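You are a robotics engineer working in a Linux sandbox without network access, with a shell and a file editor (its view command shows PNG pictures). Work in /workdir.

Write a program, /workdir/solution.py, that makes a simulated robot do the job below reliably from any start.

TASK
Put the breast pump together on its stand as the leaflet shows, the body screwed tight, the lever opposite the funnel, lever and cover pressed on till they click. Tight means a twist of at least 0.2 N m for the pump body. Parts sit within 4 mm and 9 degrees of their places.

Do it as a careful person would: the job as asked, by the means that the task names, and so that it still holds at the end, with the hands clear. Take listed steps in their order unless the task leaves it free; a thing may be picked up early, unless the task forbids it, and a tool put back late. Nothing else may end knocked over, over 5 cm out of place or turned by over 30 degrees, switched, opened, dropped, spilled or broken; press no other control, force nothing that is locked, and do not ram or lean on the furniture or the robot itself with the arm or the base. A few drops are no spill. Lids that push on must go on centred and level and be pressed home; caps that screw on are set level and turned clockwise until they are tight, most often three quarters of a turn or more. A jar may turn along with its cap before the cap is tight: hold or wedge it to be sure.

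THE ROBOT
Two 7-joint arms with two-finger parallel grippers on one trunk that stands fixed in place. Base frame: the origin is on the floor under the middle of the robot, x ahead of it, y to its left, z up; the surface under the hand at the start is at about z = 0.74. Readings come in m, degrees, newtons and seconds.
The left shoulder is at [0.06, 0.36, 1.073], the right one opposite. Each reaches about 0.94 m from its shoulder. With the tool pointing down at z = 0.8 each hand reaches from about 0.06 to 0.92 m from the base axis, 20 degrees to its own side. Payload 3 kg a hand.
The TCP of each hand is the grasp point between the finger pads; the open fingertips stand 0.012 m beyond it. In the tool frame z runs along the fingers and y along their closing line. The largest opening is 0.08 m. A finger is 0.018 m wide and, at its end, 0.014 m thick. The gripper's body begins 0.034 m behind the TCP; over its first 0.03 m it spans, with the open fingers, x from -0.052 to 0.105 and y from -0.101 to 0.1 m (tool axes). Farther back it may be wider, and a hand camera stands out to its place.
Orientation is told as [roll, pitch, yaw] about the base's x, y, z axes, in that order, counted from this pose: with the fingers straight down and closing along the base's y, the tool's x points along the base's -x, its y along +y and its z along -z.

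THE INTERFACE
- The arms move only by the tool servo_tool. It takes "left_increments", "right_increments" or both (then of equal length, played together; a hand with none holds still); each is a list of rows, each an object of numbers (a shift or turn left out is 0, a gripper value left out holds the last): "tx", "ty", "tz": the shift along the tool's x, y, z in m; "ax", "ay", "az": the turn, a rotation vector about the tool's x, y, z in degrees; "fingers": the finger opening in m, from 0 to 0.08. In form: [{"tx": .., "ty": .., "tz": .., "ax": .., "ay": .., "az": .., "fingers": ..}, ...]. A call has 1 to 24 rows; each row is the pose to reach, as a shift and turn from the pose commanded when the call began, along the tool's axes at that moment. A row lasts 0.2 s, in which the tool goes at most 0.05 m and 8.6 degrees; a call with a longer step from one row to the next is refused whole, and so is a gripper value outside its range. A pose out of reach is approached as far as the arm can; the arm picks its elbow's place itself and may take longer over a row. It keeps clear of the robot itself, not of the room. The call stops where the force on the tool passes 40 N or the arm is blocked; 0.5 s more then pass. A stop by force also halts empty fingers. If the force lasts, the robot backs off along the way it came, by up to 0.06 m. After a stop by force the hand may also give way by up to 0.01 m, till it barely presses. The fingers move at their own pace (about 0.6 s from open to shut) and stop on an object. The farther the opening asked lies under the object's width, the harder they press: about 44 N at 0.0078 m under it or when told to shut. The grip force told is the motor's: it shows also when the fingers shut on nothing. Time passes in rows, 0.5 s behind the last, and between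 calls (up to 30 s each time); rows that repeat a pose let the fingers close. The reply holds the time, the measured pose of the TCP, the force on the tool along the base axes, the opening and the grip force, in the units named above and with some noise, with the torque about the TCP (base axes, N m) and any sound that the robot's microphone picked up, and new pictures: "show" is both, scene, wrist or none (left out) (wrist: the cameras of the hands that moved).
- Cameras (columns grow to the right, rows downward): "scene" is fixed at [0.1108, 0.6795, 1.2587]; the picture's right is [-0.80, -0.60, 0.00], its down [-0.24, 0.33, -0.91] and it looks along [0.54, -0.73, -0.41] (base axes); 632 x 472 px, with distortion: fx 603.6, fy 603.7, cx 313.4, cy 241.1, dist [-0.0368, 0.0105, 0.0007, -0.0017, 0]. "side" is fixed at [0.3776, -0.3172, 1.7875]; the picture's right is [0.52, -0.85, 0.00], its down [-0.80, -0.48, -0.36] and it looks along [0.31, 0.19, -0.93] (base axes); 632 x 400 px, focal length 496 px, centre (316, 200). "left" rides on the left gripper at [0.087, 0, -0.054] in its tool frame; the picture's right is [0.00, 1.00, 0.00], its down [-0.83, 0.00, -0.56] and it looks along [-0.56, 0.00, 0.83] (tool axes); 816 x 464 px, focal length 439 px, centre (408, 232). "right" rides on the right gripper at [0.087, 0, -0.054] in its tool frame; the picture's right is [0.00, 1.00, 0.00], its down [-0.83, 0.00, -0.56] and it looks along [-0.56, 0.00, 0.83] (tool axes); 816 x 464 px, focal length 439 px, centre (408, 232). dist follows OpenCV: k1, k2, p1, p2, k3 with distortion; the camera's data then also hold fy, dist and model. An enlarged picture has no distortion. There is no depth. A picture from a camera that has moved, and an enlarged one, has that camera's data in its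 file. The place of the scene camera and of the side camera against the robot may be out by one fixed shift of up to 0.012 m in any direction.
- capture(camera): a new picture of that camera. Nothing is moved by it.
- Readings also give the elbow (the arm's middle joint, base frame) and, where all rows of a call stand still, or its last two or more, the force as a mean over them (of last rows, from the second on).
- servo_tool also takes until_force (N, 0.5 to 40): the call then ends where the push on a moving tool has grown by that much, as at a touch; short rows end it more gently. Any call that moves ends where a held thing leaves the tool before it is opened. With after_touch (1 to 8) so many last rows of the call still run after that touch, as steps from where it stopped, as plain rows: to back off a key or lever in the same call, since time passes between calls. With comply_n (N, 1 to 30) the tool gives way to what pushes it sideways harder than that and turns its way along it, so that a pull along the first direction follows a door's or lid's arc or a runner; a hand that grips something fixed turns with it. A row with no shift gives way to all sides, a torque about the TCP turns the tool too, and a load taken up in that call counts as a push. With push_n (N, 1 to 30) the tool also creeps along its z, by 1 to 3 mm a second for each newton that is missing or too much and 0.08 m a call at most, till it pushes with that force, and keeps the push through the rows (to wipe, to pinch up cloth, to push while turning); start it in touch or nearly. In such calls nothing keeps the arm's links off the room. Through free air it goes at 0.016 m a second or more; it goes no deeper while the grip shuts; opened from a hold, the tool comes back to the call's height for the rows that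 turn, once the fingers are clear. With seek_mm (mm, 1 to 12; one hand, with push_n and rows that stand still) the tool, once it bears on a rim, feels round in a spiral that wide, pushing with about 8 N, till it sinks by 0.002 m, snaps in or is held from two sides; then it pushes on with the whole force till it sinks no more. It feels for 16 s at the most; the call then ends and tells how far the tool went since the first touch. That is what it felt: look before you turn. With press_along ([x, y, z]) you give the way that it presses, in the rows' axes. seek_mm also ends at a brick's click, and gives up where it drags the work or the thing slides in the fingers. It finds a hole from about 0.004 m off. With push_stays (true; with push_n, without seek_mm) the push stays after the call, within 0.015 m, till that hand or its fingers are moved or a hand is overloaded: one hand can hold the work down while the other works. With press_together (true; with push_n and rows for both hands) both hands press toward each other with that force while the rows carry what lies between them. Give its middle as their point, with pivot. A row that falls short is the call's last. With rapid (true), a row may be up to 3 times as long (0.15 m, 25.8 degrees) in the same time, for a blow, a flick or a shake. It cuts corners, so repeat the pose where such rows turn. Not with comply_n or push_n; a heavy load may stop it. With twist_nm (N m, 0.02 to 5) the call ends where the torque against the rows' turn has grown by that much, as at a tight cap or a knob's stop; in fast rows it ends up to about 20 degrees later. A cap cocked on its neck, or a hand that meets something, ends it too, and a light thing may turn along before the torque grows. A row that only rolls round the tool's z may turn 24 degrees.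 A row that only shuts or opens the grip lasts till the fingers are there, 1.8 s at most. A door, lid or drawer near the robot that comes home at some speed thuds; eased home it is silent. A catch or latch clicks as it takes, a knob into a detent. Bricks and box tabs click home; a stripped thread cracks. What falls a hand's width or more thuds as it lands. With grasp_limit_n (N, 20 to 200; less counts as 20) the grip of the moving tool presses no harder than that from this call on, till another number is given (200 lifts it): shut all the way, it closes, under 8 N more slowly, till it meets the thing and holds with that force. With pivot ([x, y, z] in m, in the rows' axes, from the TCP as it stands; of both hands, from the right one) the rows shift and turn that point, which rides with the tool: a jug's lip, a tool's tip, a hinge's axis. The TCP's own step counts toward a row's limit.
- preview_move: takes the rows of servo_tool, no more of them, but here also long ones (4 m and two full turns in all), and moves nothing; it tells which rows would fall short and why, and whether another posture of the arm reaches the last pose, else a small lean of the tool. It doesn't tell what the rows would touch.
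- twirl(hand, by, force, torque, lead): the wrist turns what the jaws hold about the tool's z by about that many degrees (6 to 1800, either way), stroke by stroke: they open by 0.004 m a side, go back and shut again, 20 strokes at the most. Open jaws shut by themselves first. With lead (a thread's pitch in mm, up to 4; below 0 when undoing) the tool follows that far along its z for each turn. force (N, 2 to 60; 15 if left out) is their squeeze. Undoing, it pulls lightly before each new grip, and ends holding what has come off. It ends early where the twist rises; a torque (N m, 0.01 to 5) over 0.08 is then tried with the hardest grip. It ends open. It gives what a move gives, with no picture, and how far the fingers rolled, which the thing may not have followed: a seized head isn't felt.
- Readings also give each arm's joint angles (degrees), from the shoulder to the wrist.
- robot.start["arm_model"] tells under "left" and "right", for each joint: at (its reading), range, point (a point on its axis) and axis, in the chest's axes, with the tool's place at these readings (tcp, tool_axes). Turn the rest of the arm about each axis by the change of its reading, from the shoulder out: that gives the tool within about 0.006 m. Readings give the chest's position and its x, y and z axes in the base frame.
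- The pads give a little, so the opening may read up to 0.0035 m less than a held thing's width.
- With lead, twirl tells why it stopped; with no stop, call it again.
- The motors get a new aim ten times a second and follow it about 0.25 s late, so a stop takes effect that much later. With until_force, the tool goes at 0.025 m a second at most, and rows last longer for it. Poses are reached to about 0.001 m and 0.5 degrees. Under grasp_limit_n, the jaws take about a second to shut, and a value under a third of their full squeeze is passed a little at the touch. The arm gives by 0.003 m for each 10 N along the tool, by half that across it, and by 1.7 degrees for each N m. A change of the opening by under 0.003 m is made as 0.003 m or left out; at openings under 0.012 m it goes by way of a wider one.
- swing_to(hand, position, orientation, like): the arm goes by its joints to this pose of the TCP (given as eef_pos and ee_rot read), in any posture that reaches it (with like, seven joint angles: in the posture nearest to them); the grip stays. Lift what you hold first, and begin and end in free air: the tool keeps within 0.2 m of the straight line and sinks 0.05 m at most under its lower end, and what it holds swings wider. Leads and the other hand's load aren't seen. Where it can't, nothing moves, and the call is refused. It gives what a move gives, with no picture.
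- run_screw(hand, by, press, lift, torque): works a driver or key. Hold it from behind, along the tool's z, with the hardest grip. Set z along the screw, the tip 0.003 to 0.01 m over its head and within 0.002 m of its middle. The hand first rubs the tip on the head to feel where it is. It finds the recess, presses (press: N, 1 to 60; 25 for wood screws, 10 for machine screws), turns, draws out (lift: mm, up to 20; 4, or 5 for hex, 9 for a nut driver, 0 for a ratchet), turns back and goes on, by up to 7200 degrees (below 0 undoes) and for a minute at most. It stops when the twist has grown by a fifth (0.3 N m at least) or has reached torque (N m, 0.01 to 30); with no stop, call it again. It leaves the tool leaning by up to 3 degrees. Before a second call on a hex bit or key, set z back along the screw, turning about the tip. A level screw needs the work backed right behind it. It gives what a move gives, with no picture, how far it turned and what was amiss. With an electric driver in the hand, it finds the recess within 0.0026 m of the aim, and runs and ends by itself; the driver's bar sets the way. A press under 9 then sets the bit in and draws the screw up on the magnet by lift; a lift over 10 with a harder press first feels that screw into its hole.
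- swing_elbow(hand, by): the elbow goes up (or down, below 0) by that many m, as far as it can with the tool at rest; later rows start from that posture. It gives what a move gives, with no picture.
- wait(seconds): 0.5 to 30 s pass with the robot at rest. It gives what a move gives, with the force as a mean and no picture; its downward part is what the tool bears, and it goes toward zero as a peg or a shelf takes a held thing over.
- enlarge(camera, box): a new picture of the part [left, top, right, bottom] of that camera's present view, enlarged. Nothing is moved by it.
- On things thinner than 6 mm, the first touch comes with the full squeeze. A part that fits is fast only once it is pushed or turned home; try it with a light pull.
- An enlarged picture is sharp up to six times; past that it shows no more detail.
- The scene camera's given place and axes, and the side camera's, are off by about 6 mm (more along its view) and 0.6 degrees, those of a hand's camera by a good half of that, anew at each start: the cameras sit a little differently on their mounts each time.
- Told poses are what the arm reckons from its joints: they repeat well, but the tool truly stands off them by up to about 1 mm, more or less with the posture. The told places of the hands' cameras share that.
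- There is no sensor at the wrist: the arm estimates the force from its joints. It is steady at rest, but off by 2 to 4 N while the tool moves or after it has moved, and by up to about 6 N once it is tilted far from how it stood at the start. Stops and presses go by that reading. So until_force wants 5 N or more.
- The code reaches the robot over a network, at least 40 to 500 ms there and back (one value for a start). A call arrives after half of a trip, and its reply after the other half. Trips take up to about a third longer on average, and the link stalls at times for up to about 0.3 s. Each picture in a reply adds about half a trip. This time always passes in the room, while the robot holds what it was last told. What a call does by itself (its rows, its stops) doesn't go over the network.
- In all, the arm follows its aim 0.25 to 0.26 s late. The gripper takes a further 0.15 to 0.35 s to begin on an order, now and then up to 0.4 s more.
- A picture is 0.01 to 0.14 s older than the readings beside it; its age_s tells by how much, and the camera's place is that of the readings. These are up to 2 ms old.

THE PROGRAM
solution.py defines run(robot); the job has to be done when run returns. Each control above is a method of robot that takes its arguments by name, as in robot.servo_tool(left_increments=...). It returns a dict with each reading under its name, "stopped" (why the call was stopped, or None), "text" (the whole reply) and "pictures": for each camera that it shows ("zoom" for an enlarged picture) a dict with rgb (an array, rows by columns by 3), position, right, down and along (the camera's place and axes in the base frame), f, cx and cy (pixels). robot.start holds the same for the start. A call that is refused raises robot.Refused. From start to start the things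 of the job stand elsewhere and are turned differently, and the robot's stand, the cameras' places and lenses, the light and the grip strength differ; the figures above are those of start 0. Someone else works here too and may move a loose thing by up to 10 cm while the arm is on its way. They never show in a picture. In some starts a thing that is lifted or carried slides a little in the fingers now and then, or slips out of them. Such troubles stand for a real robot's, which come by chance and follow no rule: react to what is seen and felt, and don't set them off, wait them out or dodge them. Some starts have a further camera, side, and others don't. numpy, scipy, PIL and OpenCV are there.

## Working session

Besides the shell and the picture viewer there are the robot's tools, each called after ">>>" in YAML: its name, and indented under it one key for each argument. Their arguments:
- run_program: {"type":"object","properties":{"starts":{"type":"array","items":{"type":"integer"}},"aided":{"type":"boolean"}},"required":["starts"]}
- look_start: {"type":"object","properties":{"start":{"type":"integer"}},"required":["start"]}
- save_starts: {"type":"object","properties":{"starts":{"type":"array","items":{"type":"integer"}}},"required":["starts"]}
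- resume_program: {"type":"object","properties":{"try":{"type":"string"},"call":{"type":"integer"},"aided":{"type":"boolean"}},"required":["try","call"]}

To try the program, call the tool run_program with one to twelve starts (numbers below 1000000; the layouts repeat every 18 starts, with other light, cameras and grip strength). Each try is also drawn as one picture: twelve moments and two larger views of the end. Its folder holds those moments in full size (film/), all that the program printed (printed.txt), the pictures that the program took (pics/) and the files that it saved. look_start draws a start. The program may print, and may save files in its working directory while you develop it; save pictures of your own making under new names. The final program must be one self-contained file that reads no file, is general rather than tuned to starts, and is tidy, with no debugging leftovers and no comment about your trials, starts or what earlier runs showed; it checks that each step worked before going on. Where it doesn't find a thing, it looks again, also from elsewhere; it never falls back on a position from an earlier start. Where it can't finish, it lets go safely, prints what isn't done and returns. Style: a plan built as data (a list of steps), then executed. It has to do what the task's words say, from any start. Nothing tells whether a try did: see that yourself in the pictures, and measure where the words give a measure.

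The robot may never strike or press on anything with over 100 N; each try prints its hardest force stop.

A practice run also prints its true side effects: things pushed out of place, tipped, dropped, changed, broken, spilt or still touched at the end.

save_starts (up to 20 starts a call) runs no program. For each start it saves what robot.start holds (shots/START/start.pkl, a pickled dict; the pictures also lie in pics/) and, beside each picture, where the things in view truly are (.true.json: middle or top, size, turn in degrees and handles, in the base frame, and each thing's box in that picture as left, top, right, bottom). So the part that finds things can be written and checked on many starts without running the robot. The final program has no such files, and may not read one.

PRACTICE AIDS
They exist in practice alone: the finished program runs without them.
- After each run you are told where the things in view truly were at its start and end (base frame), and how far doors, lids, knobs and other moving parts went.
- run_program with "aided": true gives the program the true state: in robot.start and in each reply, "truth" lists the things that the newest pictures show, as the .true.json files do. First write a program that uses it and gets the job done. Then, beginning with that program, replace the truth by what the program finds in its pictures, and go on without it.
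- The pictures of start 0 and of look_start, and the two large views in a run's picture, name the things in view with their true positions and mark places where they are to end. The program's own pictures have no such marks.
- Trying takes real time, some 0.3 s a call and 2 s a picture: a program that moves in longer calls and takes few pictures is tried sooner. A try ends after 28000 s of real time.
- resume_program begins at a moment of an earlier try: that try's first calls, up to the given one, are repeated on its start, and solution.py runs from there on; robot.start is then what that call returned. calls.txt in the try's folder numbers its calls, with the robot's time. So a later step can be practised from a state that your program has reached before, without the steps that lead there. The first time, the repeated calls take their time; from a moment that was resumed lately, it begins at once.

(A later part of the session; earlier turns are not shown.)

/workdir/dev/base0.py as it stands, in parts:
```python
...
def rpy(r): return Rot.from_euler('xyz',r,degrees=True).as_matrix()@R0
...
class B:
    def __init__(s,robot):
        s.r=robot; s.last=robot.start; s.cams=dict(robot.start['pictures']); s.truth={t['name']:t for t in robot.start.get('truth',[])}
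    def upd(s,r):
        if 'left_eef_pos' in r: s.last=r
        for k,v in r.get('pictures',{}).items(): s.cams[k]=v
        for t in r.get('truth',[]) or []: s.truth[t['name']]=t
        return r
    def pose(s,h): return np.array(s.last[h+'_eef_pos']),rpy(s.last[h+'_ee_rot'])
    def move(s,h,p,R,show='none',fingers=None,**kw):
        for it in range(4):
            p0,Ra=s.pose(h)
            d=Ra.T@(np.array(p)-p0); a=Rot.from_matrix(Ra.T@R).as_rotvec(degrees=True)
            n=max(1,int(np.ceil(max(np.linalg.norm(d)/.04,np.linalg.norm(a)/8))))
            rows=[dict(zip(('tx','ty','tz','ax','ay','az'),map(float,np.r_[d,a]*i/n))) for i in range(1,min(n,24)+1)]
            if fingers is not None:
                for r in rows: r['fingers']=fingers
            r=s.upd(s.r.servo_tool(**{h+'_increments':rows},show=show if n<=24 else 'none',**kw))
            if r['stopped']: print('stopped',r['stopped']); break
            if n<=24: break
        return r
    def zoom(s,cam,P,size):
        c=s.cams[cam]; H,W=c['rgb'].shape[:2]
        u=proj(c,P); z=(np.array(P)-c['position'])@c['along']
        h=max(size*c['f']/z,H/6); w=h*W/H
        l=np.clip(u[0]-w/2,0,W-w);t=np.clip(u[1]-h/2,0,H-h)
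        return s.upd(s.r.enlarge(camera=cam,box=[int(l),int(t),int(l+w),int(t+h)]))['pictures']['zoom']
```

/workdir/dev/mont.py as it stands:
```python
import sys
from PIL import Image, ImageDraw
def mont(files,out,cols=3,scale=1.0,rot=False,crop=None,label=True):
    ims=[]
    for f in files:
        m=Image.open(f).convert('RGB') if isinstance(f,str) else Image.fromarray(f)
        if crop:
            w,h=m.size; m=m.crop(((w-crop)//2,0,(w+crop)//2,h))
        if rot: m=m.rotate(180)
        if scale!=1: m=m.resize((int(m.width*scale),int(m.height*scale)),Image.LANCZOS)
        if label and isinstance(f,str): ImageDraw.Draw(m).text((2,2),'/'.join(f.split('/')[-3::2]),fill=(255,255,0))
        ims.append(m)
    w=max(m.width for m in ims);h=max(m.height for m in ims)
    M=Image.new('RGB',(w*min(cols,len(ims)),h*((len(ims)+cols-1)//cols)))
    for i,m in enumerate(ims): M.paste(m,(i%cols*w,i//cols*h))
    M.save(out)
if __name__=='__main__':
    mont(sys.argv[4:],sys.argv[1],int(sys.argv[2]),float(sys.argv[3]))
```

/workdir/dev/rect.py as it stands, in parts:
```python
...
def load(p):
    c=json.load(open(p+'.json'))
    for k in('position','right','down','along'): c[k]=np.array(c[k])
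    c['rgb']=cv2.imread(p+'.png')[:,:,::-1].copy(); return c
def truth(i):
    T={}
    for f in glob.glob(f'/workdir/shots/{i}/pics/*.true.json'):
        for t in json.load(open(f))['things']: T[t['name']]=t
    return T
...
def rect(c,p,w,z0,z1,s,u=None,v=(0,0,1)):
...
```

View /workdir/tmp/a.png

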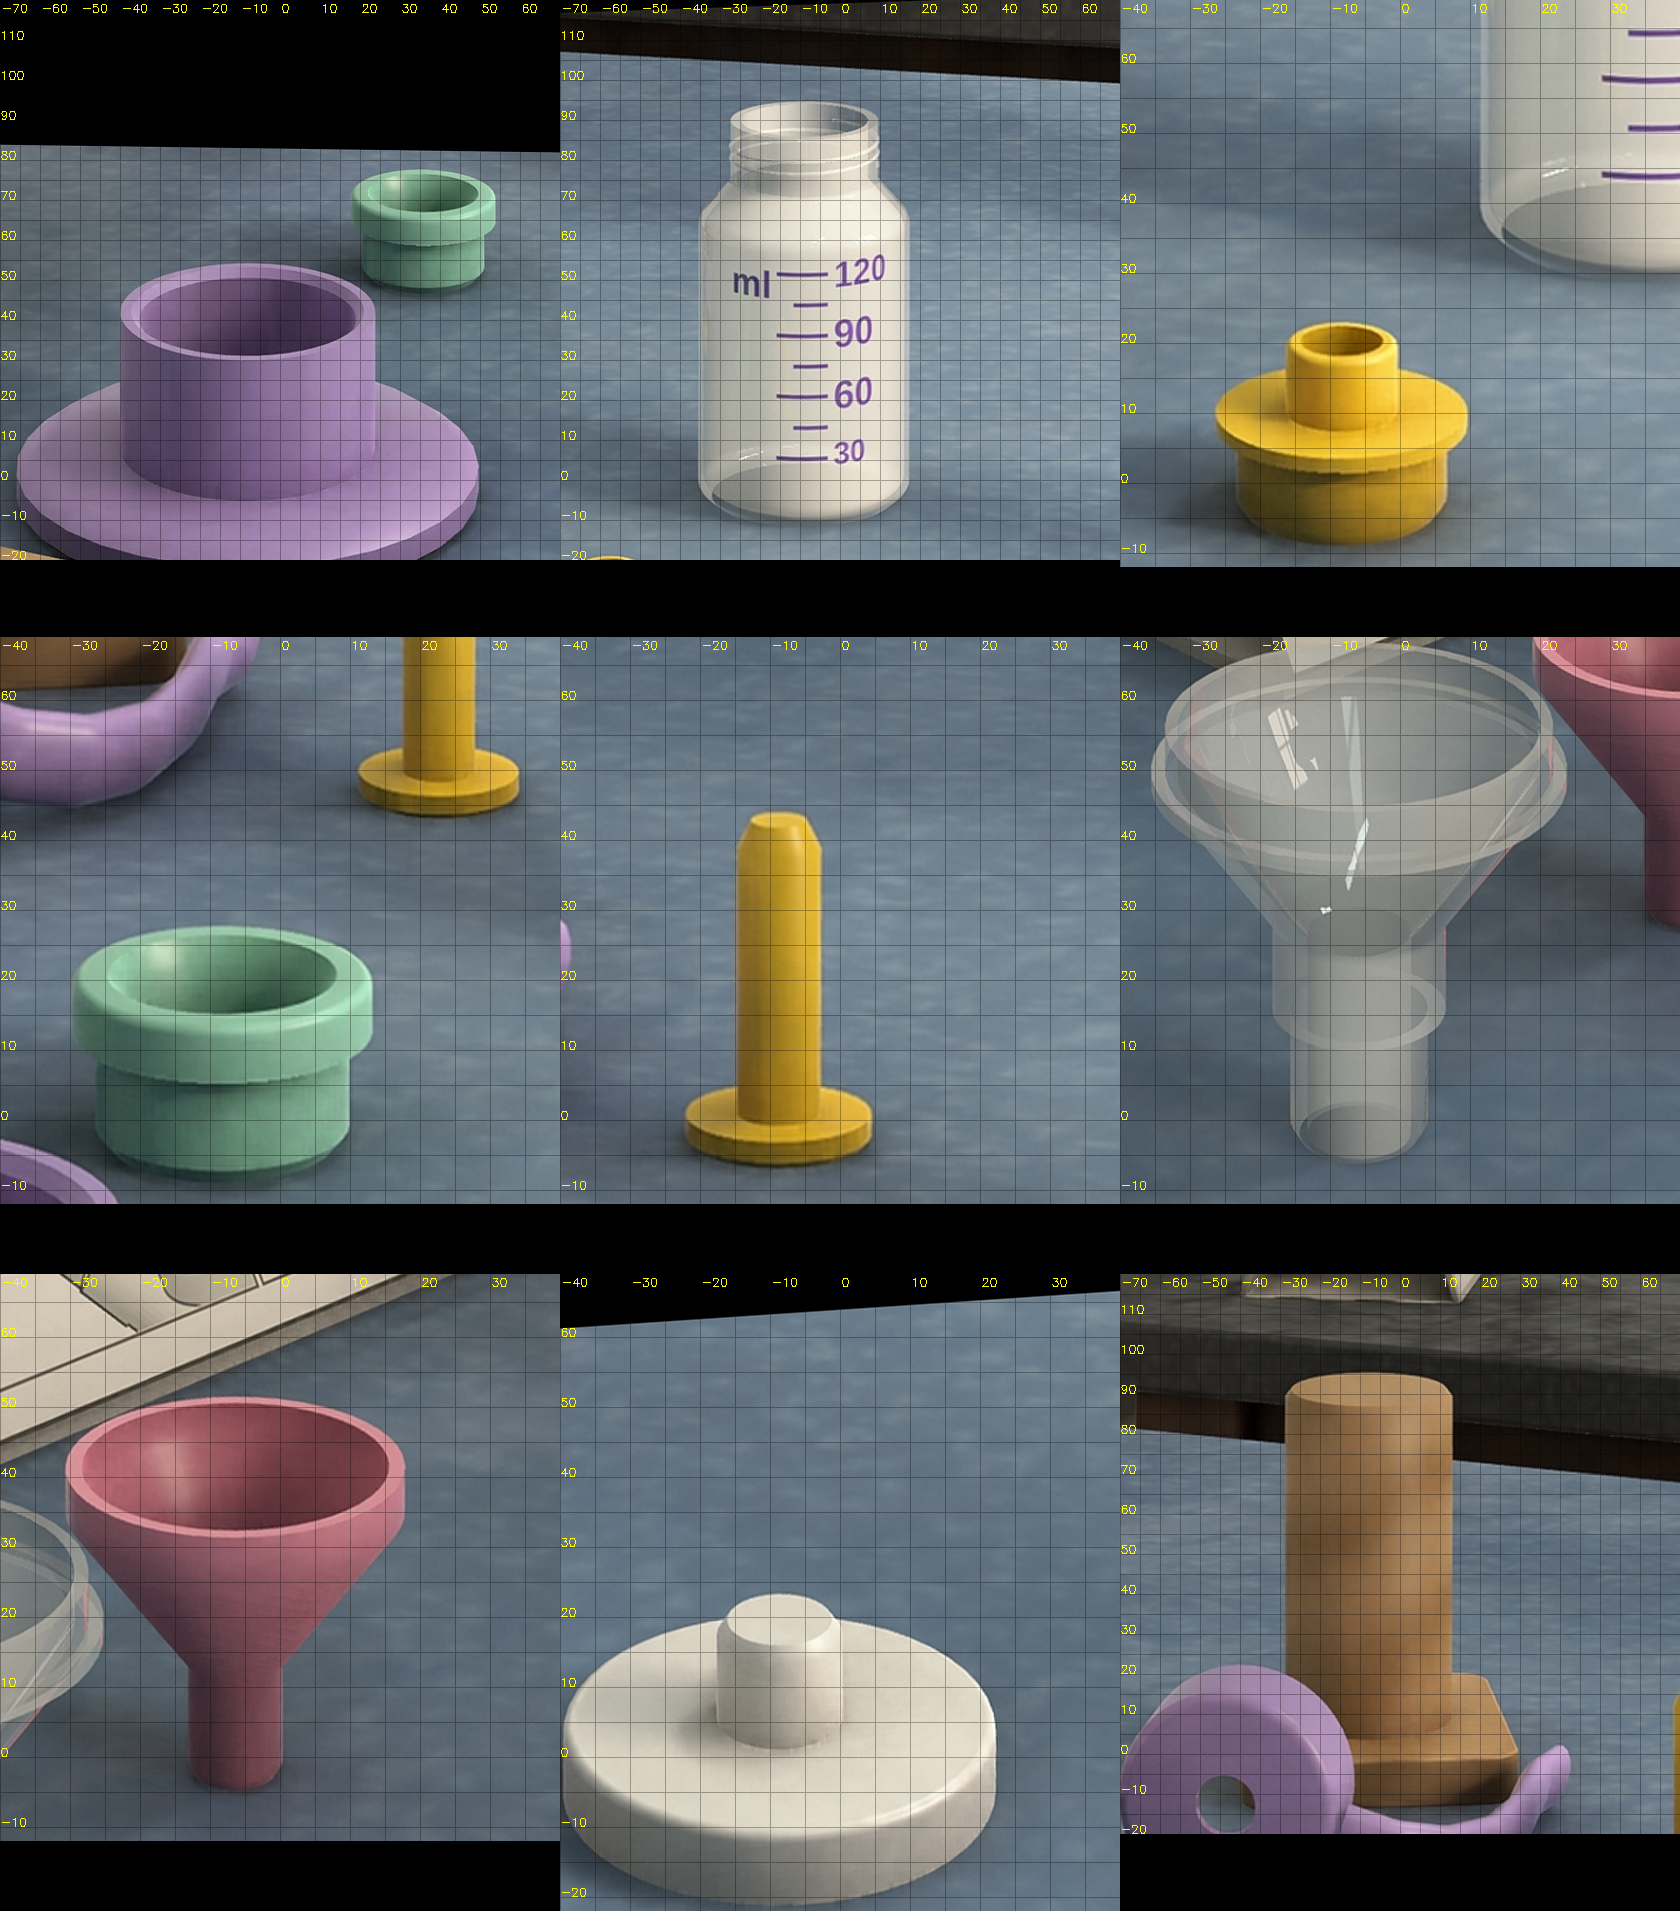

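View /workdir/tmp/b.png

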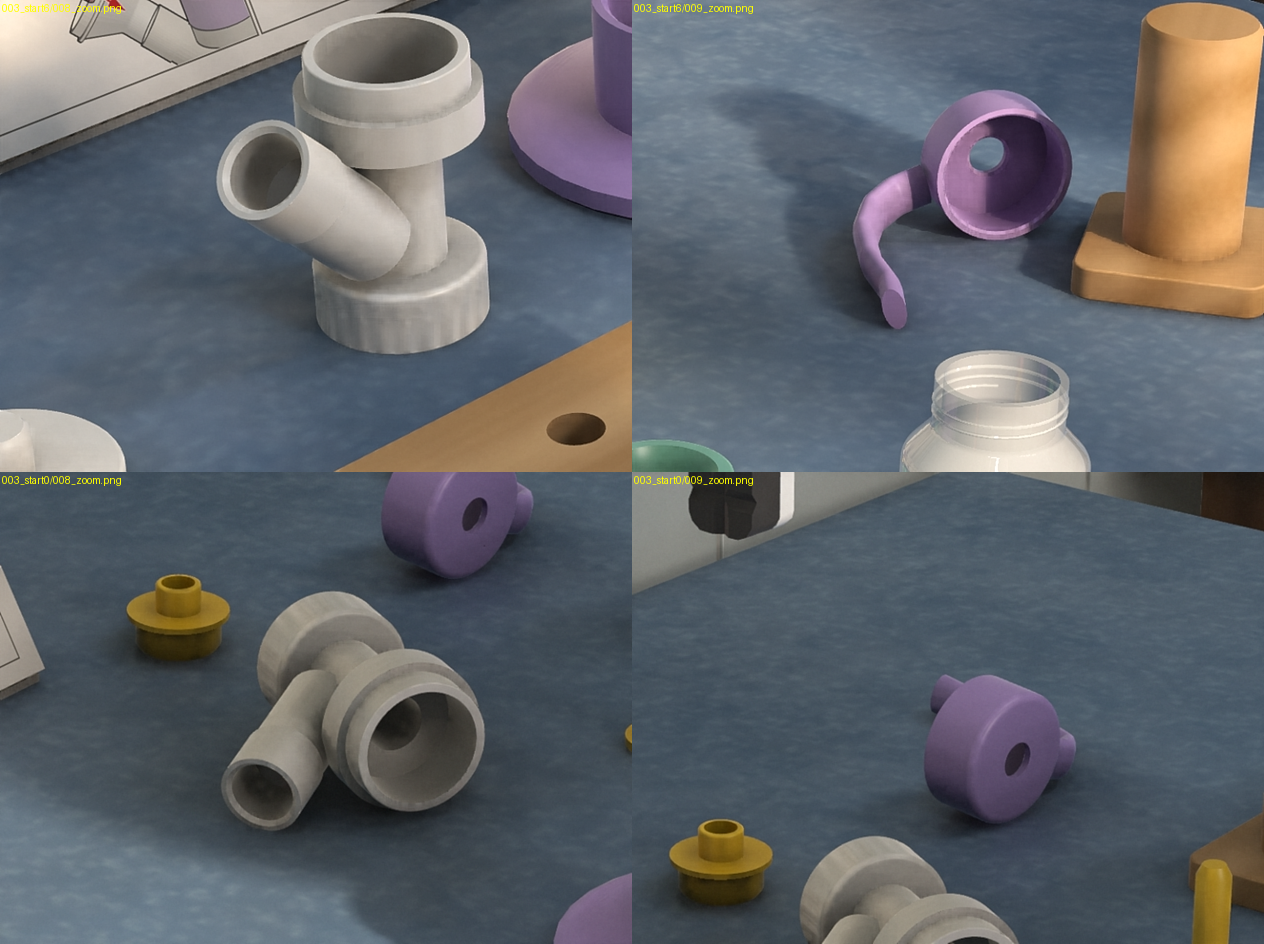

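```bash
cd /workdir; cat dev/base0.py > solution.py; cat >> solution.py <<'E'
def rep(b,h,tag):
    r=b.last; print(tag,r['clock'],r['stopped'],r[h+'_eef_pos'],r[h+'_ee_rot'],'F',r[h+'_contact_force'],'T',r[h+'_ft_torque'],'w',r[h+'_grip_width'],r[h+'_grasp_force'],[l for l in r['text'].split('\n') if not l.startswith(('left_','right_','chest','clock','left j','right j'))])
def run(robot):
    b=B(robot); T=b.truth
    for h,n in(('left','pump body'),('right','pump lever')):
        p0,Ra=b.pose(h)
        R=rpy([0,20,0]); c=np.array(T[n]['centre'])
        if h=='left': R=rpy([0,20,-20])
        b.move(h,c+[0,0,.30]-R@[.087,0,-.054],R,show='wrist'); rep(b,h,'look')
        b.zoom(h,c,.13)
        b.move(h,p0,Ra)
    cam=b.cams['scene']
    p=np.array([.5,.35,1.03]); d=p-cam['position']; az=np.degrees(np.arctan2(d[1],d[0]))
    for yaw in(az,az+90):
        b.move('left',p,rpy([0,0,yaw]),show='scene'); rep(b,'left','hand')
        b.zoom('scene',p+[0,0,.02],.12)
    h='left'
    c=np.array(T['pump stand']['centre'])
    b.move(h,c+[0,0,.1],rpy([0,0,0]))
    b.move(h,[c[0],c[1],.778],rpy([0,0,0]));
    b.upd(robot.servo_tool(left_increments=[dict(fingers=0)]));rep(b,h,'grip')
    b.upd(robot.wait(seconds=1));rep(b,h,'wait')
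    b.move(h,[c[0],c[1],.79],rpy([0,0,0]));rep(b,h,'lift')
    b.upd(robot.wait(seconds=1));rep(b,h,'wait')
    c[0]-=.07
    b.move(h,[c[0],c[1],.79],rpy([0,0,0]));rep(b,h,'shift')
    b.move(h,[c[0],c[1],.775],rpy([0,0,0]),until_force=8);rep(b,h,'down')
    b.upd(robot.servo_tool(left_increments=[dict(fingers=0.08)]));rep(b,h,'open')
    b.move(h,[c[0],c[1],.95],rpy([0,0,0]),show='both')
    b.move(h,[.5,.4,1.0],rpy([0,0,0]))
    s=np.array(b.truth['pump stand']['centre']);print(s)
    h='right';c=np.array(T['collecting bottle']['centre']);R=rpy([0,0,0])
    b.move(h,[c[0],c[1],.9],R);b.move(h,[c[0],c[1],.826],R)
    b.upd(robot.servo_tool(right_increments=[dict(fingers=0)],show='wrist'));rep(b,h,'grip')
    b.move(h,[c[0],c[1],.9],R);b.move(h,[s[0],s[1],.9],R,show='wrist');rep(b,h,'over')
    b.move(h,[s[0],s[1],.82],R,until_force=8);rep(b,h,'down')
    for f in(5,15,30):
      for sg in(1,-1):
        b.upd(robot.servo_tool(right_increments=[dict(az=sg*3*i) for i in range(1,11)],push_n=f));rep(b,h,'turn %d'%f)
    b.upd(robot.servo_tool(right_increments=[dict(fingers=0.08)]));rep(b,h,'open')
    b.move(h,[s[0],s[1],.95],R,show='both');print(b.truth['collecting bottle'],b.truth['pump stand'])
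    for sg in(1,-1):
        b.upd(robot.servo_tool(right_increments=[dict(az=sg*3*i) for i in range(1,11)]));rep(b,h,'free turn')
    b.upd(robot.swing_to(hand='right',position=[.5,-.05,1.05],orientation=[0,-90,90]));rep(b,h,'swing');print(b.last['right_joint angles'])
    print(robot.preview_move(right_increments=[dict(tz=.1),dict(tz=.9)]))
E
```

```text
(no output)
```

>>> run_program:
  starts: [10]
  aided: true

```text
start 10: the program ran to its end; ended at 81 s after 39 calls; force stops 1, the hardest at 40 N; side effects: none; picture: runs/004_start10/film.png
truly, at the start (base frame, m): pump stand middle [0.601, 0.091, 0.763], turned -91.0 degrees; collecting bottle middle [0.5, -0.166, 0.787], turned -172.0 degrees; pump valve middle [0.516, -0.043, 0.752], turned 58.0 degrees; pump diaphragm middle [0.615, -0.066, 0.752], turned -117.0 degrees; pump stem middle [0.638, -0.225, 0.763], turned 29.0 degrees; pump funnel middle [0.751, 0.355, 0.769], turned 90.0 degrees; funnel cushion middle [0.762, 0.271, 0.762], turned -154.0 degrees; pump body middle [0.764, 0.087, 0.76], turned -154.0 degrees; pump lever middle [0.721, -0.213, 0.76], turned -167.0 degrees; funnel cover middle [0.417, 0.173, 0.752], turned 3.0 degrees; funnel block middle [0.61, 0.275, 0.751], turned -90.0 degrees; lever post middle [0.747, -0.283, 0.787], turned -61.0 degrees
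truly, at the end (base frame, m): pump stand middle [0.53, 0.09, 0.763], turned -91.0 degrees; collecting bottle middle [0.53, 0.091, 0.799], turned 171.0 degrees; pump valve middle [0.516, -0.043, 0.752], turned 58.0 degrees; pump diaphragm middle [0.615, -0.066, 0.752], turned -117.0 degrees; pump stem middle [0.638, -0.225, 0.763], turned 29.0 degrees; pump funnel middle [0.751, 0.355, 0.769], turned 90.0 degrees; funnel cushion middle [0.762, 0.271, 0.762], turned -154.0 degrees; pump body middle [0.764, 0.087, 0.76], turned -154.0 degrees; pump lever middle [0.721, -0.213, 0.76], turned -167.0 degrees; funnel cover middle [0.417, 0.173, 0.752], turned 3.0 degrees; funnel block middle [0.61, 0.275, 0.751], turned -90.0 degrees; lever post middle [0.747, -0.283, 0.787], turned -61.0 degrees
['stops so far: 1, the hardest at 40 N']
free turn 74.7 None [0.5296, 0.0903, 0.9496] [0.3, -0.3, 0.2] F [0.0, -1.3, -0.2] T [0.19, -0.04, 0.04] w 0.0801 0.2 ['stops so far: 1, the hardest at 40 N']
swing 80.2 None [0.5, -0.0506, 1.0506] [-98.6, -90.0, -171.5] F [1.5, -5.7, 0.0] T [0.03, 0.21, 0.29] w 0.0801 0.0 ['stops so far: 1, the hardest at 40 N']
[7.8, 4.5, 7.0, 139.0, 101.8, 80.7, -144.5]
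{'stopped': None, 'text': 'right hand would fall short: row 2 (row 2: the arm would meet the other arm; short by 0.41 m and 0.0 degrees; no clear posture reaches the last pose from here)', 'right hand would fall short': 'row 2 (row 2: the arm would meet the other arm; short by 0.41 m and 0.0 degrees; no clear posture reaches the last pose from here)', 'truth': [{'name': 'pump stand', 'centre': [0.53, 0.09, 0.763], 'size': [0.116, 0.116, 0.046], 'yaw': -91.0, 'tilt': 0, 'foot_top_z': [0.74, 0.786]}, {'name': 'collecting bottle', 'centre': [0.53, 0.091, 0.799], 'size': [0.053, 0.053, 0.094], 'yaw': 171.0, 'tilt': 0, 'foot_top_z': [0.752, 0.846]}, {'name': 'pump valve', 'centre': [0.516, -0.043, 0.752], 'size': [0.036, 0.036, 0.024], 'yaw': 58.0, 'tilt': 0, 'foot_top_z': [0.74, 0.764]}, {'name': 'pump diaphragm', 'centre': [0.615, -0.066, 0.752], 'size': [0.043, 0.043, 0.024], 'yaw': -117.0, 'tilt': 0, 'foot_top_z': [0.74, 0.764]}, {'name': 'pump stem', 'centre': [0.638, -0.225, 0.763], 'size': [0.027, 0.027, 0.046], 'yaw': 29.0, 'tilt': 0, 'foot_top_z': [0.74, 0.786]}, {'name': 'pump funnel', 'centre': [0.751, 0.355, 0.769], 'size': [0.06, 0.06, 0.059], 'yaw': 90.0, 'tilt': 0, 'foot_top_z': [0.74, 0.799]}, {'name': 'funnel cushion', 'centre': [0.762, 0.271, 0.762], 'size': [0.049, 0.049, 0.044], 'yaw': -154.0, 'tilt': 0, 'foot_top_z': [0.74, 0.784]}, {'name': 'pump body', 'centre': [0.764, 0.087, 0.76], 'size': [0.086, 0.05, 0.08], 'yaw': -154.0, 'tilt': 89, 'foot_top_z': [0.725, 0.795]}, {'name': 'pump lever', 'centre': [0.721, -0.213, 0.76], 'size': [0.092, 0.051, 0.096], 'yaw': -167.0, 'tilt': 91, 'foot_top_z': [0.721, 0.799]}, {'name': 'funnel cover', 'centre': [0.417, 0.173, 0.752], 'size': [0.062, 0.062, 0.024], 'yaw': 3.0, 'tilt': 0, 'foot_top_z': [0.74, 0.764]}, {'name':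 'funnel block', 'centre': [0.61, 0.275, 0.751], 'size': [0.18, 0.056, 0.022], 'yaw': -90.0, 'tilt': 0, 'foot_top_z': [0.74, 0.762]}, {'name': 'lever post', 'centre': [0.747, -0.283, 0.787], 'size': [0.076, 0.068, 0.094], 'yaw': -61.0, 'tilt': 0, 'foot_top_z': [0.74, 0.834]}], 'pictures': {}}
```

```bash
cd /workdir; cut -c1-330 runs/004_start10/printed.txt | head -26; ls runs/004_start10/pics/*.png | xargs -n1 basename | tr '\n' ' '; python3 dev/mont.py tmp/b.png 2 1 runs/004_start10/pics/*_zoom.png $(ls runs/004_start10/pics/*_right.png | tail -3 | head -2)
```

```text
look 2.6 None [0.7527, 0.1167, 0.9991] [0.6, 15.3, -15.1] F [2.0, -0.4, -1.9] T [0.05, 0.01, -0.01] w 0.0801 0.0 ['left hand out of reach, approached as far as the arm can: row 8 (row 8: the arm is stretched; short by 0.014 m and 1.0 degrees)']
look 8.4 None [0.7697, -0.2137, 0.9824] [-0.2, 18.7, -0.2] F [-0.2, 1.0, 1.0] T [-0.01, -0.07, 0.23] w 0.0801 0.0 ['right hand out of reach, approached as far as the arm can: row 7 (row 7: the arm is stretched; short by 0.015 m and 1.0 degrees)']
hand 14.1 None [0.4999, 0.3503, 1.0303] [-0.2, -0.1, -65.0] F [1.9, -1.2, -0.1] T [0.16, -0.03, 0.01] w 0.0801 0.1 []
hand 17.7 None [0.5005, 0.3503, 1.0298] [0.3, -0.2, 25.3] F [2.1, -1.4, -0.5] T [0.11, 0.09, -0.09] w 0.0801 0.1 []
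grip 25.5 None [0.6008, 0.0898, 0.7779] [0.1, -0.1, 0.0] F [-1.2, 0.1, 2.8] T [0.17, -0.01, 0.15] w 0.064 44.1 []
wait 27.2 None [0.6004, 0.0895, 0.7779] [0.1, -0.1, -0.1] F [-1.6, -1.8, -0.5] T [0.27, 0.14, 0.17] w 0.064 44.2 []
lift 28.1 None [0.6018, 0.0918, 0.7895] [-0.1, 0.0, -0.1] F [2.1, 0.3, -5.2] T [-0.01, 0.11, 0.05] w 0.064 43.7 []
wait 29.9 None [0.6018, 0.0918, 0.7893] [-0.1, 0.0, -0.1] F [2.0, 0.0, -5.0] T [0.02, 0.15, 0.05] w 0.064 44.1 []
shift 31.1 None [0.5311, 0.0897, 0.7923] [-0.2, 0.0, 0.1] F [0.5, -1.8, 4.3] T [0.27, 0.24, -0.03] w 0.064 42.5 []
stopped stopped in row 1 (left hand): the force on the tool changed by as much as was asked; the commanded pose now lies on the row's line, as far along as the tool got
down 32.2 stopped in row 1 (left hand): the force on the tool changed by as much as was asked; the commanded pose now lies on the row's line, as far along as the tool got [0.5308, 0.0902, 0.7922] [-0.2, 0.2, 0.3] F [1.1, 0.2, -2.8] T [0.04, 0.25, -0.03] w 0.0637 42.0 ["stopped in row 1 (left hand): the force on the tool changed 
open 33.8 None [0.5314, 0.0899, 0.7923] [-0.2, 0.1, 0.4] F [1.5, -1.3, -0.9] T [0.28, 0.17, 0.01] w 0.0794 0.0 []
[0.53  0.09  0.763]
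grip 42.8 None [0.5012, -0.1656, 0.8308] [0.1, -0.1, 0.1] F [1.8, 0.8, 7.9] T [0.02, -0.05, 0.06] w 0.0333 37.7 []
over 46.1 None [0.5305, 0.0903, 0.9017] [0.1, 0.0, -0.1] F [0.7, -1.8, -0.9] T [0.24, 0.03, 0.08] w 0.0329 35.6 []
stopped stopped in row 3 (right hand): the force on the tool changed by as much as was asked; the commanded pose now lies on the row's line, as far along as the tool got
down 49.6 stopped in row 3 (right hand): the force on the tool changed by as much as was asked; the commanded pose now lies on the row's line, as far along as the tool got [0.5303, 0.0902, 0.8469] [0.1, 0.0, -0.1] F [1.0, -0.3, 0.7] T [0.11, 0.13, 0.01] w 0.0329 35.6 ["stopped in row 3 (right hand): the force on the tool changed
turn 5 52.4 None [0.5309, 0.0906, 0.8471] [0.2, 0.1, -30.0] F [-2.0, 0.7, 3.9] T [0.1, -0.15, 0.03] w 0.0329 35.6 []
turn 5 55.2 None [0.5302, 0.0902, 0.847] [-0.1, -0.2, -0.1] F [0.1, -1.8, 3.0] T [0.08, 0.11, 0.01] w 0.0329 35.4 []
turn 15 58.8 None [0.5308, 0.0925, 0.8467] [0.5, -0.1, -30.0] F [-2.1, -1.1, 16.6] T [0.04, 0.12, 0.15] w 0.0325 42.4 []
turn 15 61.5 None [0.5306, 0.09, 0.8466] [0.1, -0.1, -0.3] F [-5.4, -4.4, 13.1] T [-0.07, -0.01, -0.16] w 0.0325 43.0 []
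turn 30 64.2 None [0.5309, 0.0926, 0.8464] [0.4, -0.2, -29.5] F [-6.9, -5.0, 28.7] T [-0.24, 0.27, 0.48] w 0.0325 42.1 []
turn 30 65.9 stopped in row 5 (right hand): the force on the tool passed its limit at 40 N (the readings are from after the stop); the commanded pose is now the measured one [0.5317, 0.092, 0.8432] [0.2, -0.2, -20.3] F [-1.7, -1.9, 3.6] T [-0.02, 0.14, 0.18] w 0.0325 43.3 ['stops so far: 1, the hardest at 40 N', 'stopped in row 
open 67.6 None [0.5315, 0.0915, 0.8429] [0.2, -0.1, -20.4] F [0.2, -1.3, -1.3] T [0.07, 0.09, 0.19] w 0.0801 0.0 ['stops so far: 1, the hardest at 40 N']
{'name': 'collecting bottle', 'centre': [0.53, 0.091, 0.799], 'size': [0.053, 0.053, 0.094], 'yaw': 171.0, 'tilt': 0, 'foot_top_z': [0.752, 0.846]} {'name': 'pump stand', 'centre': [0.53, 0.09, 0.763], 'size': [0.116, 0.116, 0.046], 'yaw': -91.0, 'tilt': 0, 'foot_top_z': [0.74, 0.786]}
free turn 72.0 None [0.5301, 0.0897, 0.9494] [0.3, -0.2, -30.2] F [0.4, 0.0, 0.0] T [0.0, -0.05, 0.18] w 0.0801 0.0 ['stops so far: 1, the hardest at 40 N']
000_left.png 000_right.png 000_scene.png 000_side.png 001_left.png 002_zoom.png 005_right.png 006_zoom.png 009_scene.png 010_zoom.png 011_scene.png 012_zoom.png 024_left.png 024_scene.png 029_right.png 031_right.png 044_right.png 044_scene.png 
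```

View /workdir/tmp/b.png

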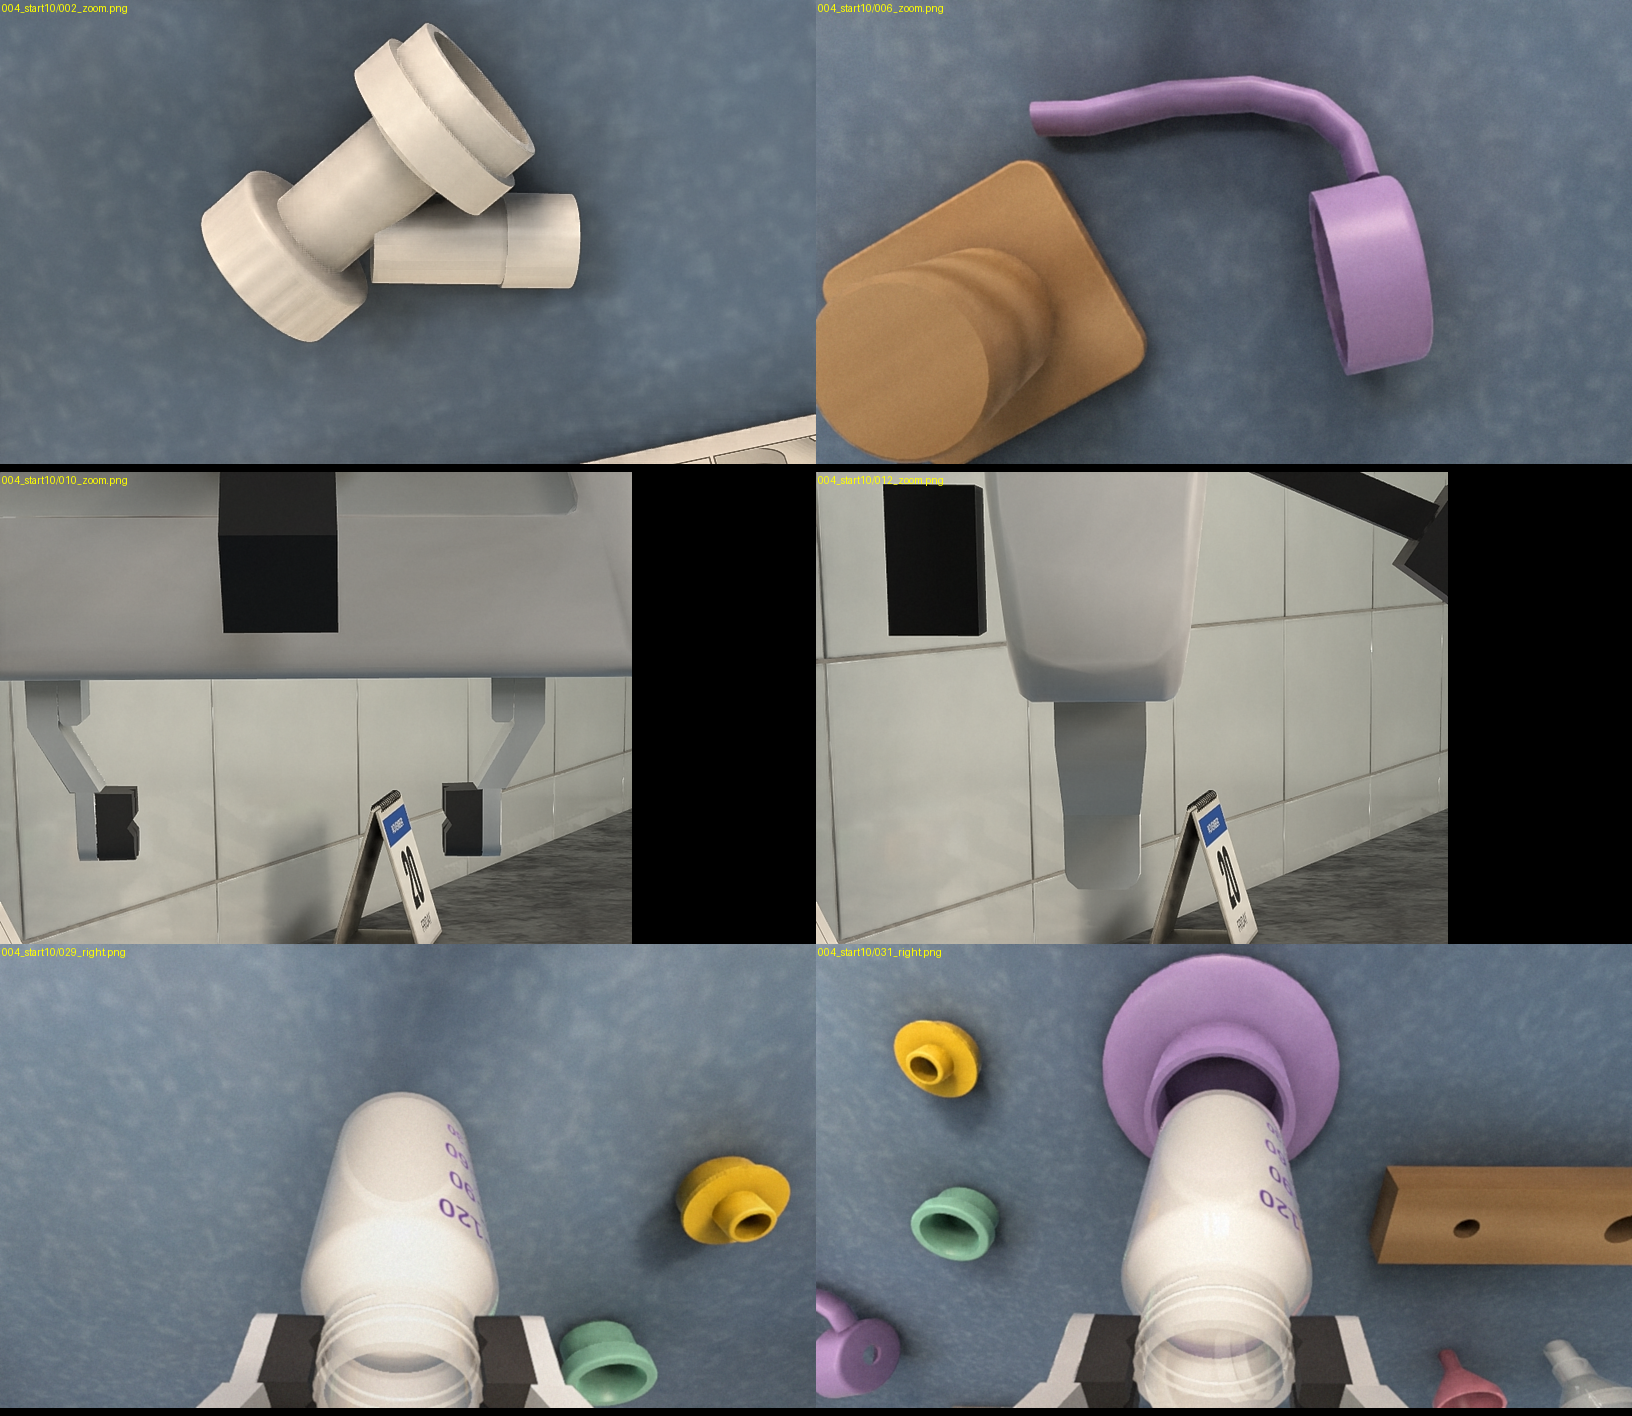

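```bash
cd /workdir; cat > tmp/r2.py <<'E'
import sys;sys.path.insert(0,'dev')
from rect import *
def hit(c,u,v,z):
    d=c['along']+c['right']*(u-c['cx'])/c['f']+c['down']*(v-c['cy'])/c['f']; return c['position']+d*(z-c['position'][2])/d[2]
out=[]
c=load('runs/004_start10/pics/002_zoom')
a=(hit(c,201,226,.764)+hit(c,312,342,.764))/2; b=(hit(c,428,22,.765)+hit(c,535,151,.765))/2
v=(b-a)/np.linalg.norm(b-a);u=np.cross(v,[0,0,1]);print(a,b,np.linalg.norm(b-a))
out.append(rect(c,a,70,-10,95,5.5,u,v))
c=load('runs/004_start10/pics/006_zoom')
a1,a2=hit(c,494,192,.7655),hit(c,532,376,.7655);a=(a1+a2)/2;u=(a1-a2)/np.linalg.norm(a1-a2);v=np.cross(u,[0,0,1]);print(a,u,v,np.linalg.norm(a1-a2))
t=np.radians(15.5);u=u*np.cos(t)-np.array([0,0,np.sin(t)])
out.append(rect(c,a,70,-78,27,5.5,u,v))
for f in('010','012'):
    c=load(f'runs/004_start10/pics/{f}_zoom'); out.append(rect(c,np.array([.5,.3503,1.03]),85,-25,90,4.5))
mont(out,'tmp/a.png',2)
out=[]
for f in('009','011'):
    c=load(f'runs/004_start10/pics/{f}_scene'); out.append(c['rgb'])
c=load('shots/7/pics/000_scene');out.append(c['rgb']);c=load('shots/5/pics/000_side');out.append(c['rgb'])
mont(out,'tmp/b.png',2)
E
python3 tmp/r2.py
```

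```text
[0.76642963 0.0422275  0.764     ] [0.72982798 0.11805974 0.765     ] 0.08420931845166431
[ 0.73493756 -0.18386009  0.7655    ] [-0.97367866 -0.22792514  0.        ] [-0.22792514  0.97367866  0.        ] 0.05219884332876322
```

View /workdir/tmp/a.png

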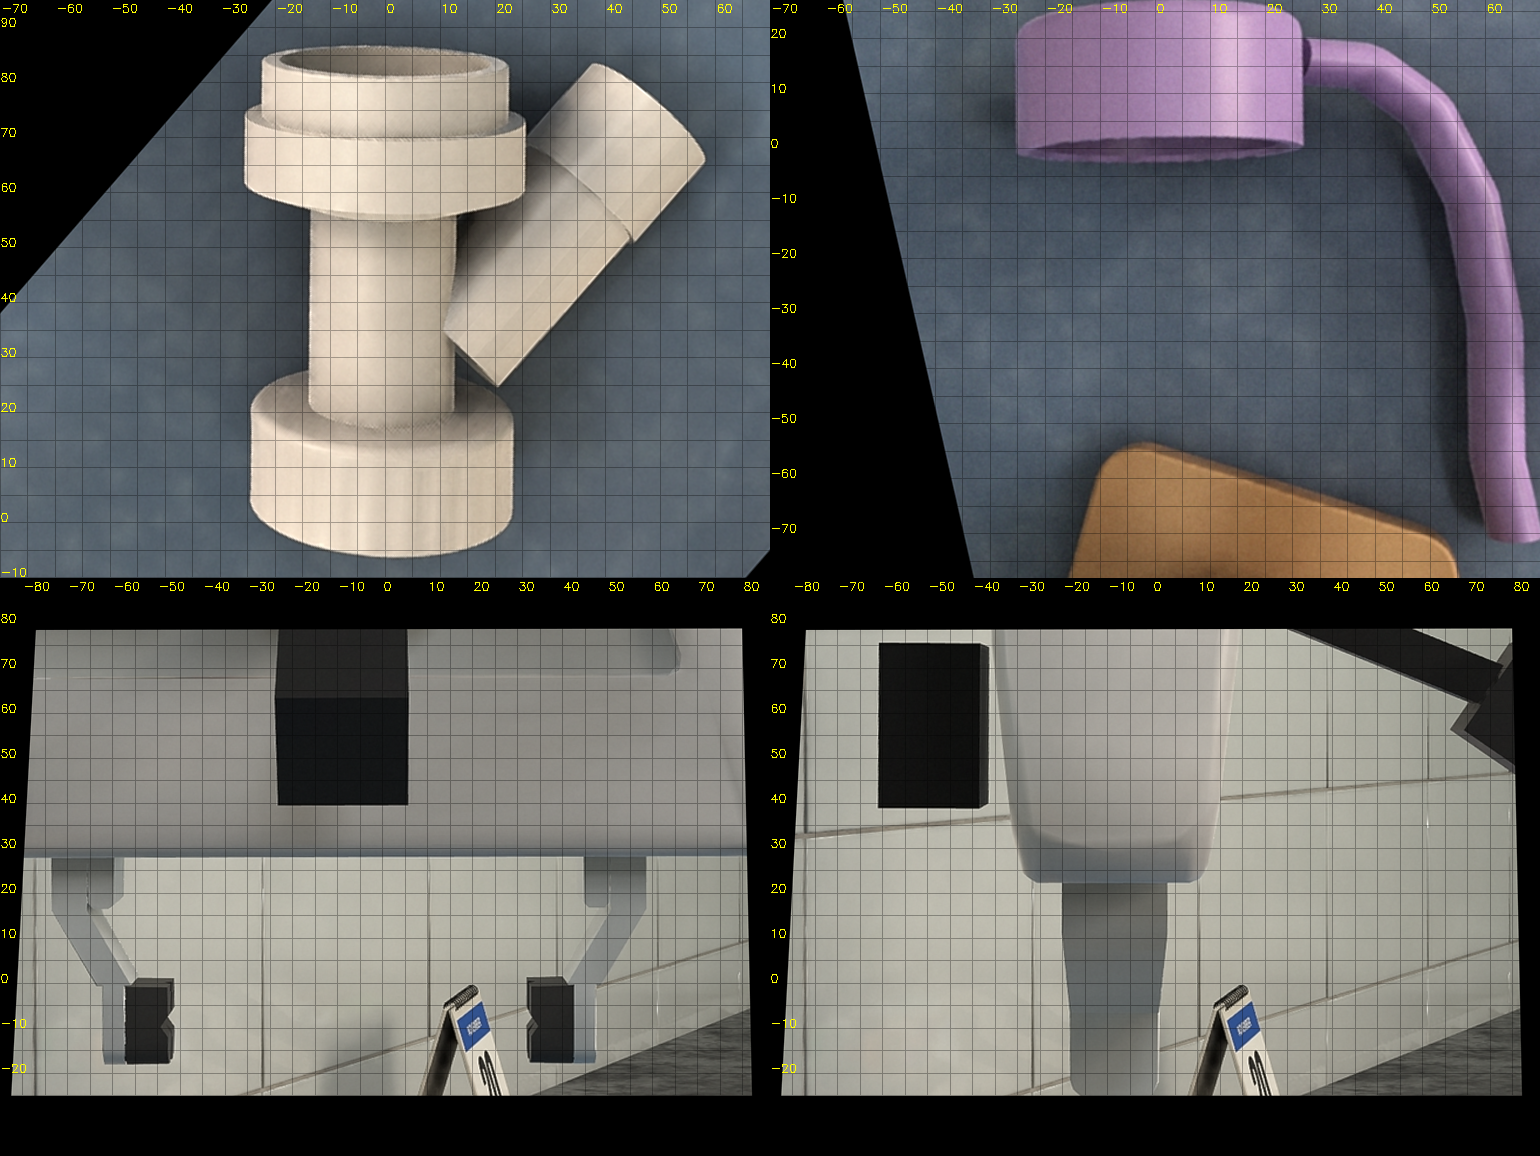

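```bash
cd /workdir; python3 - <<'E'
s=open('dev/base0.py').read()
s=s.replace("s.r=robot; s.last=robot.start;","s.r=robot; s.last=robot.start; s.cmd={h:s.pose(h) for h in('left','right')};")
s=s.replace("p0,Ra=s.pose(h)\n            d=","p0,Ra=s.cmd[h]\n            d=")
s=s.replace("            if r['stopped']: print('stopped',r['stopped']); break\n","            k=min(n,24)/n; s.cmd[h]=(p0+Ra@d*k,Ra@Rot.from_rotvec(a*k,degrees=True).as_matrix())\n            if r['stopped'] or 'push_n' in kw: s.cmd[h]=s.pose(h); break\n")
s=s.replace("fingers=None,**kw","fingers=None,v=.04,w=8,**kw").replace("np.linalg.norm(d)/.04,np.linalg.norm(a)/8","np.linalg.norm(d)/v,np.linalg.norm(a)/w")
s+='''
def rep(b,h,tag):
    r=b.last; print(tag,r['clock'],r[h+'_eef_pos'],r[h+'_ee_rot'],'F',r[h+'_contact_force'],'T',r[h+'_ft_torque'],'w',r[h+'_grip_width'],r[h+'_grasp_force'],[l for l in r['text'].split('\\n') if not l.startswith(('left_','right_','chest','clock','left j','right j','stops so'))] or '')
def tr(b,*names):
    b.upd(b.r.capture(camera='scene'))
    print('   ',[(n,b.truth[n]['centre'],b.truth[n]['yaw'],b.truth[n]['tilt']) for n in names])
'''
open('dev/base0.py','w').write(s)
E
cat dev/base0.py > solution.py; cat >> solution.py <<'E'
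def run(robot):
    b=B(robot); T=b.truth; h='left'
    def sv(rows,**k): return b.upd(robot.servo_tool(left_increments=rows,**k))
    def pick(n,z,R=rpy([0,0,0]),xy=None,op=.08,lim=200,up=.97):
        c=T[n]['centre'] if xy is None else xy
        b.move(h,[c[0],c[1],up],R,fingers=op);b.move(h,[c[0],c[1],z+.02],R);b.move(h,[c[0],c[1],z],R,v=.007)
        sv([dict(fingers=0)],grasp_limit_n=lim);rep(b,h,'grip '+n)
        b.move(h,[c[0],c[1],up],R)
    def put(n,z,R=rpy([0,0,0]),up=.97,rel=True):
        s=T['pump stand']['centre']
        b.move(h,[s[0],s[1],up],R);b.move(h,[s[0],s[1],z+.03],R);rep(b,h,' over')
        b.move(h,[s[0],s[1],z+.004],R,v=.004,until_force=15);rep(b,h,' near')
        b.move(h,*b.cmd[h],push_n=12);rep(b,h,' push')
        if rel:
            sv([dict(fingers=min(.08,b.last['left_grip_width']+.02))]);b.move(h,[s[0],s[1],up],R);tr(b,n)
    pick('collecting bottle',.832);put('collecting bottle',.844)
    pick('pump valve',.767,op=.04);put('pump valve',.767+.094)
    pick('pump body',.81,rpy([0,0,104]),(.7134,.3025));put('pump body',.81+.102,rpy([0,0,170]),rel=False)
    tr(b,'pump body','collecting bottle')
    for i in range(8):
        p,R=b.cmd[h];s=T['pump stand']['centre'];b.move(h,[s[0],s[1],p[2]],rpy([0,0,170-30*(i+1)]),push_n=8,twist_nm=.5);rep(b,h,'turn');tr(b,'pump body','collecting bottle')
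    sv([dict(fingers=.08)]);p,R=b.cmd[h];b.move(h,p+[0,0,.04],R);b.move(h,p+[0,0,.04],rpy([0,0,20]));b.move(h,p+[0,0,.04],rpy([0,0,110]));b.move(h,p,rpy([0,0,110]));sv([dict(fingers=0)])
    for i in range(6):
        p,R=b.cmd[h];b.move(h,[s[0],s[1],p[2]],rpy([0,0,110-30*(i+1)]),push_n=[8,8,8,15,22,28][i],w=4,twist_nm=.7);rep(b,h,'turn');tr(b,'pump body','collecting bottle')
E
```

```text
(no output)
```

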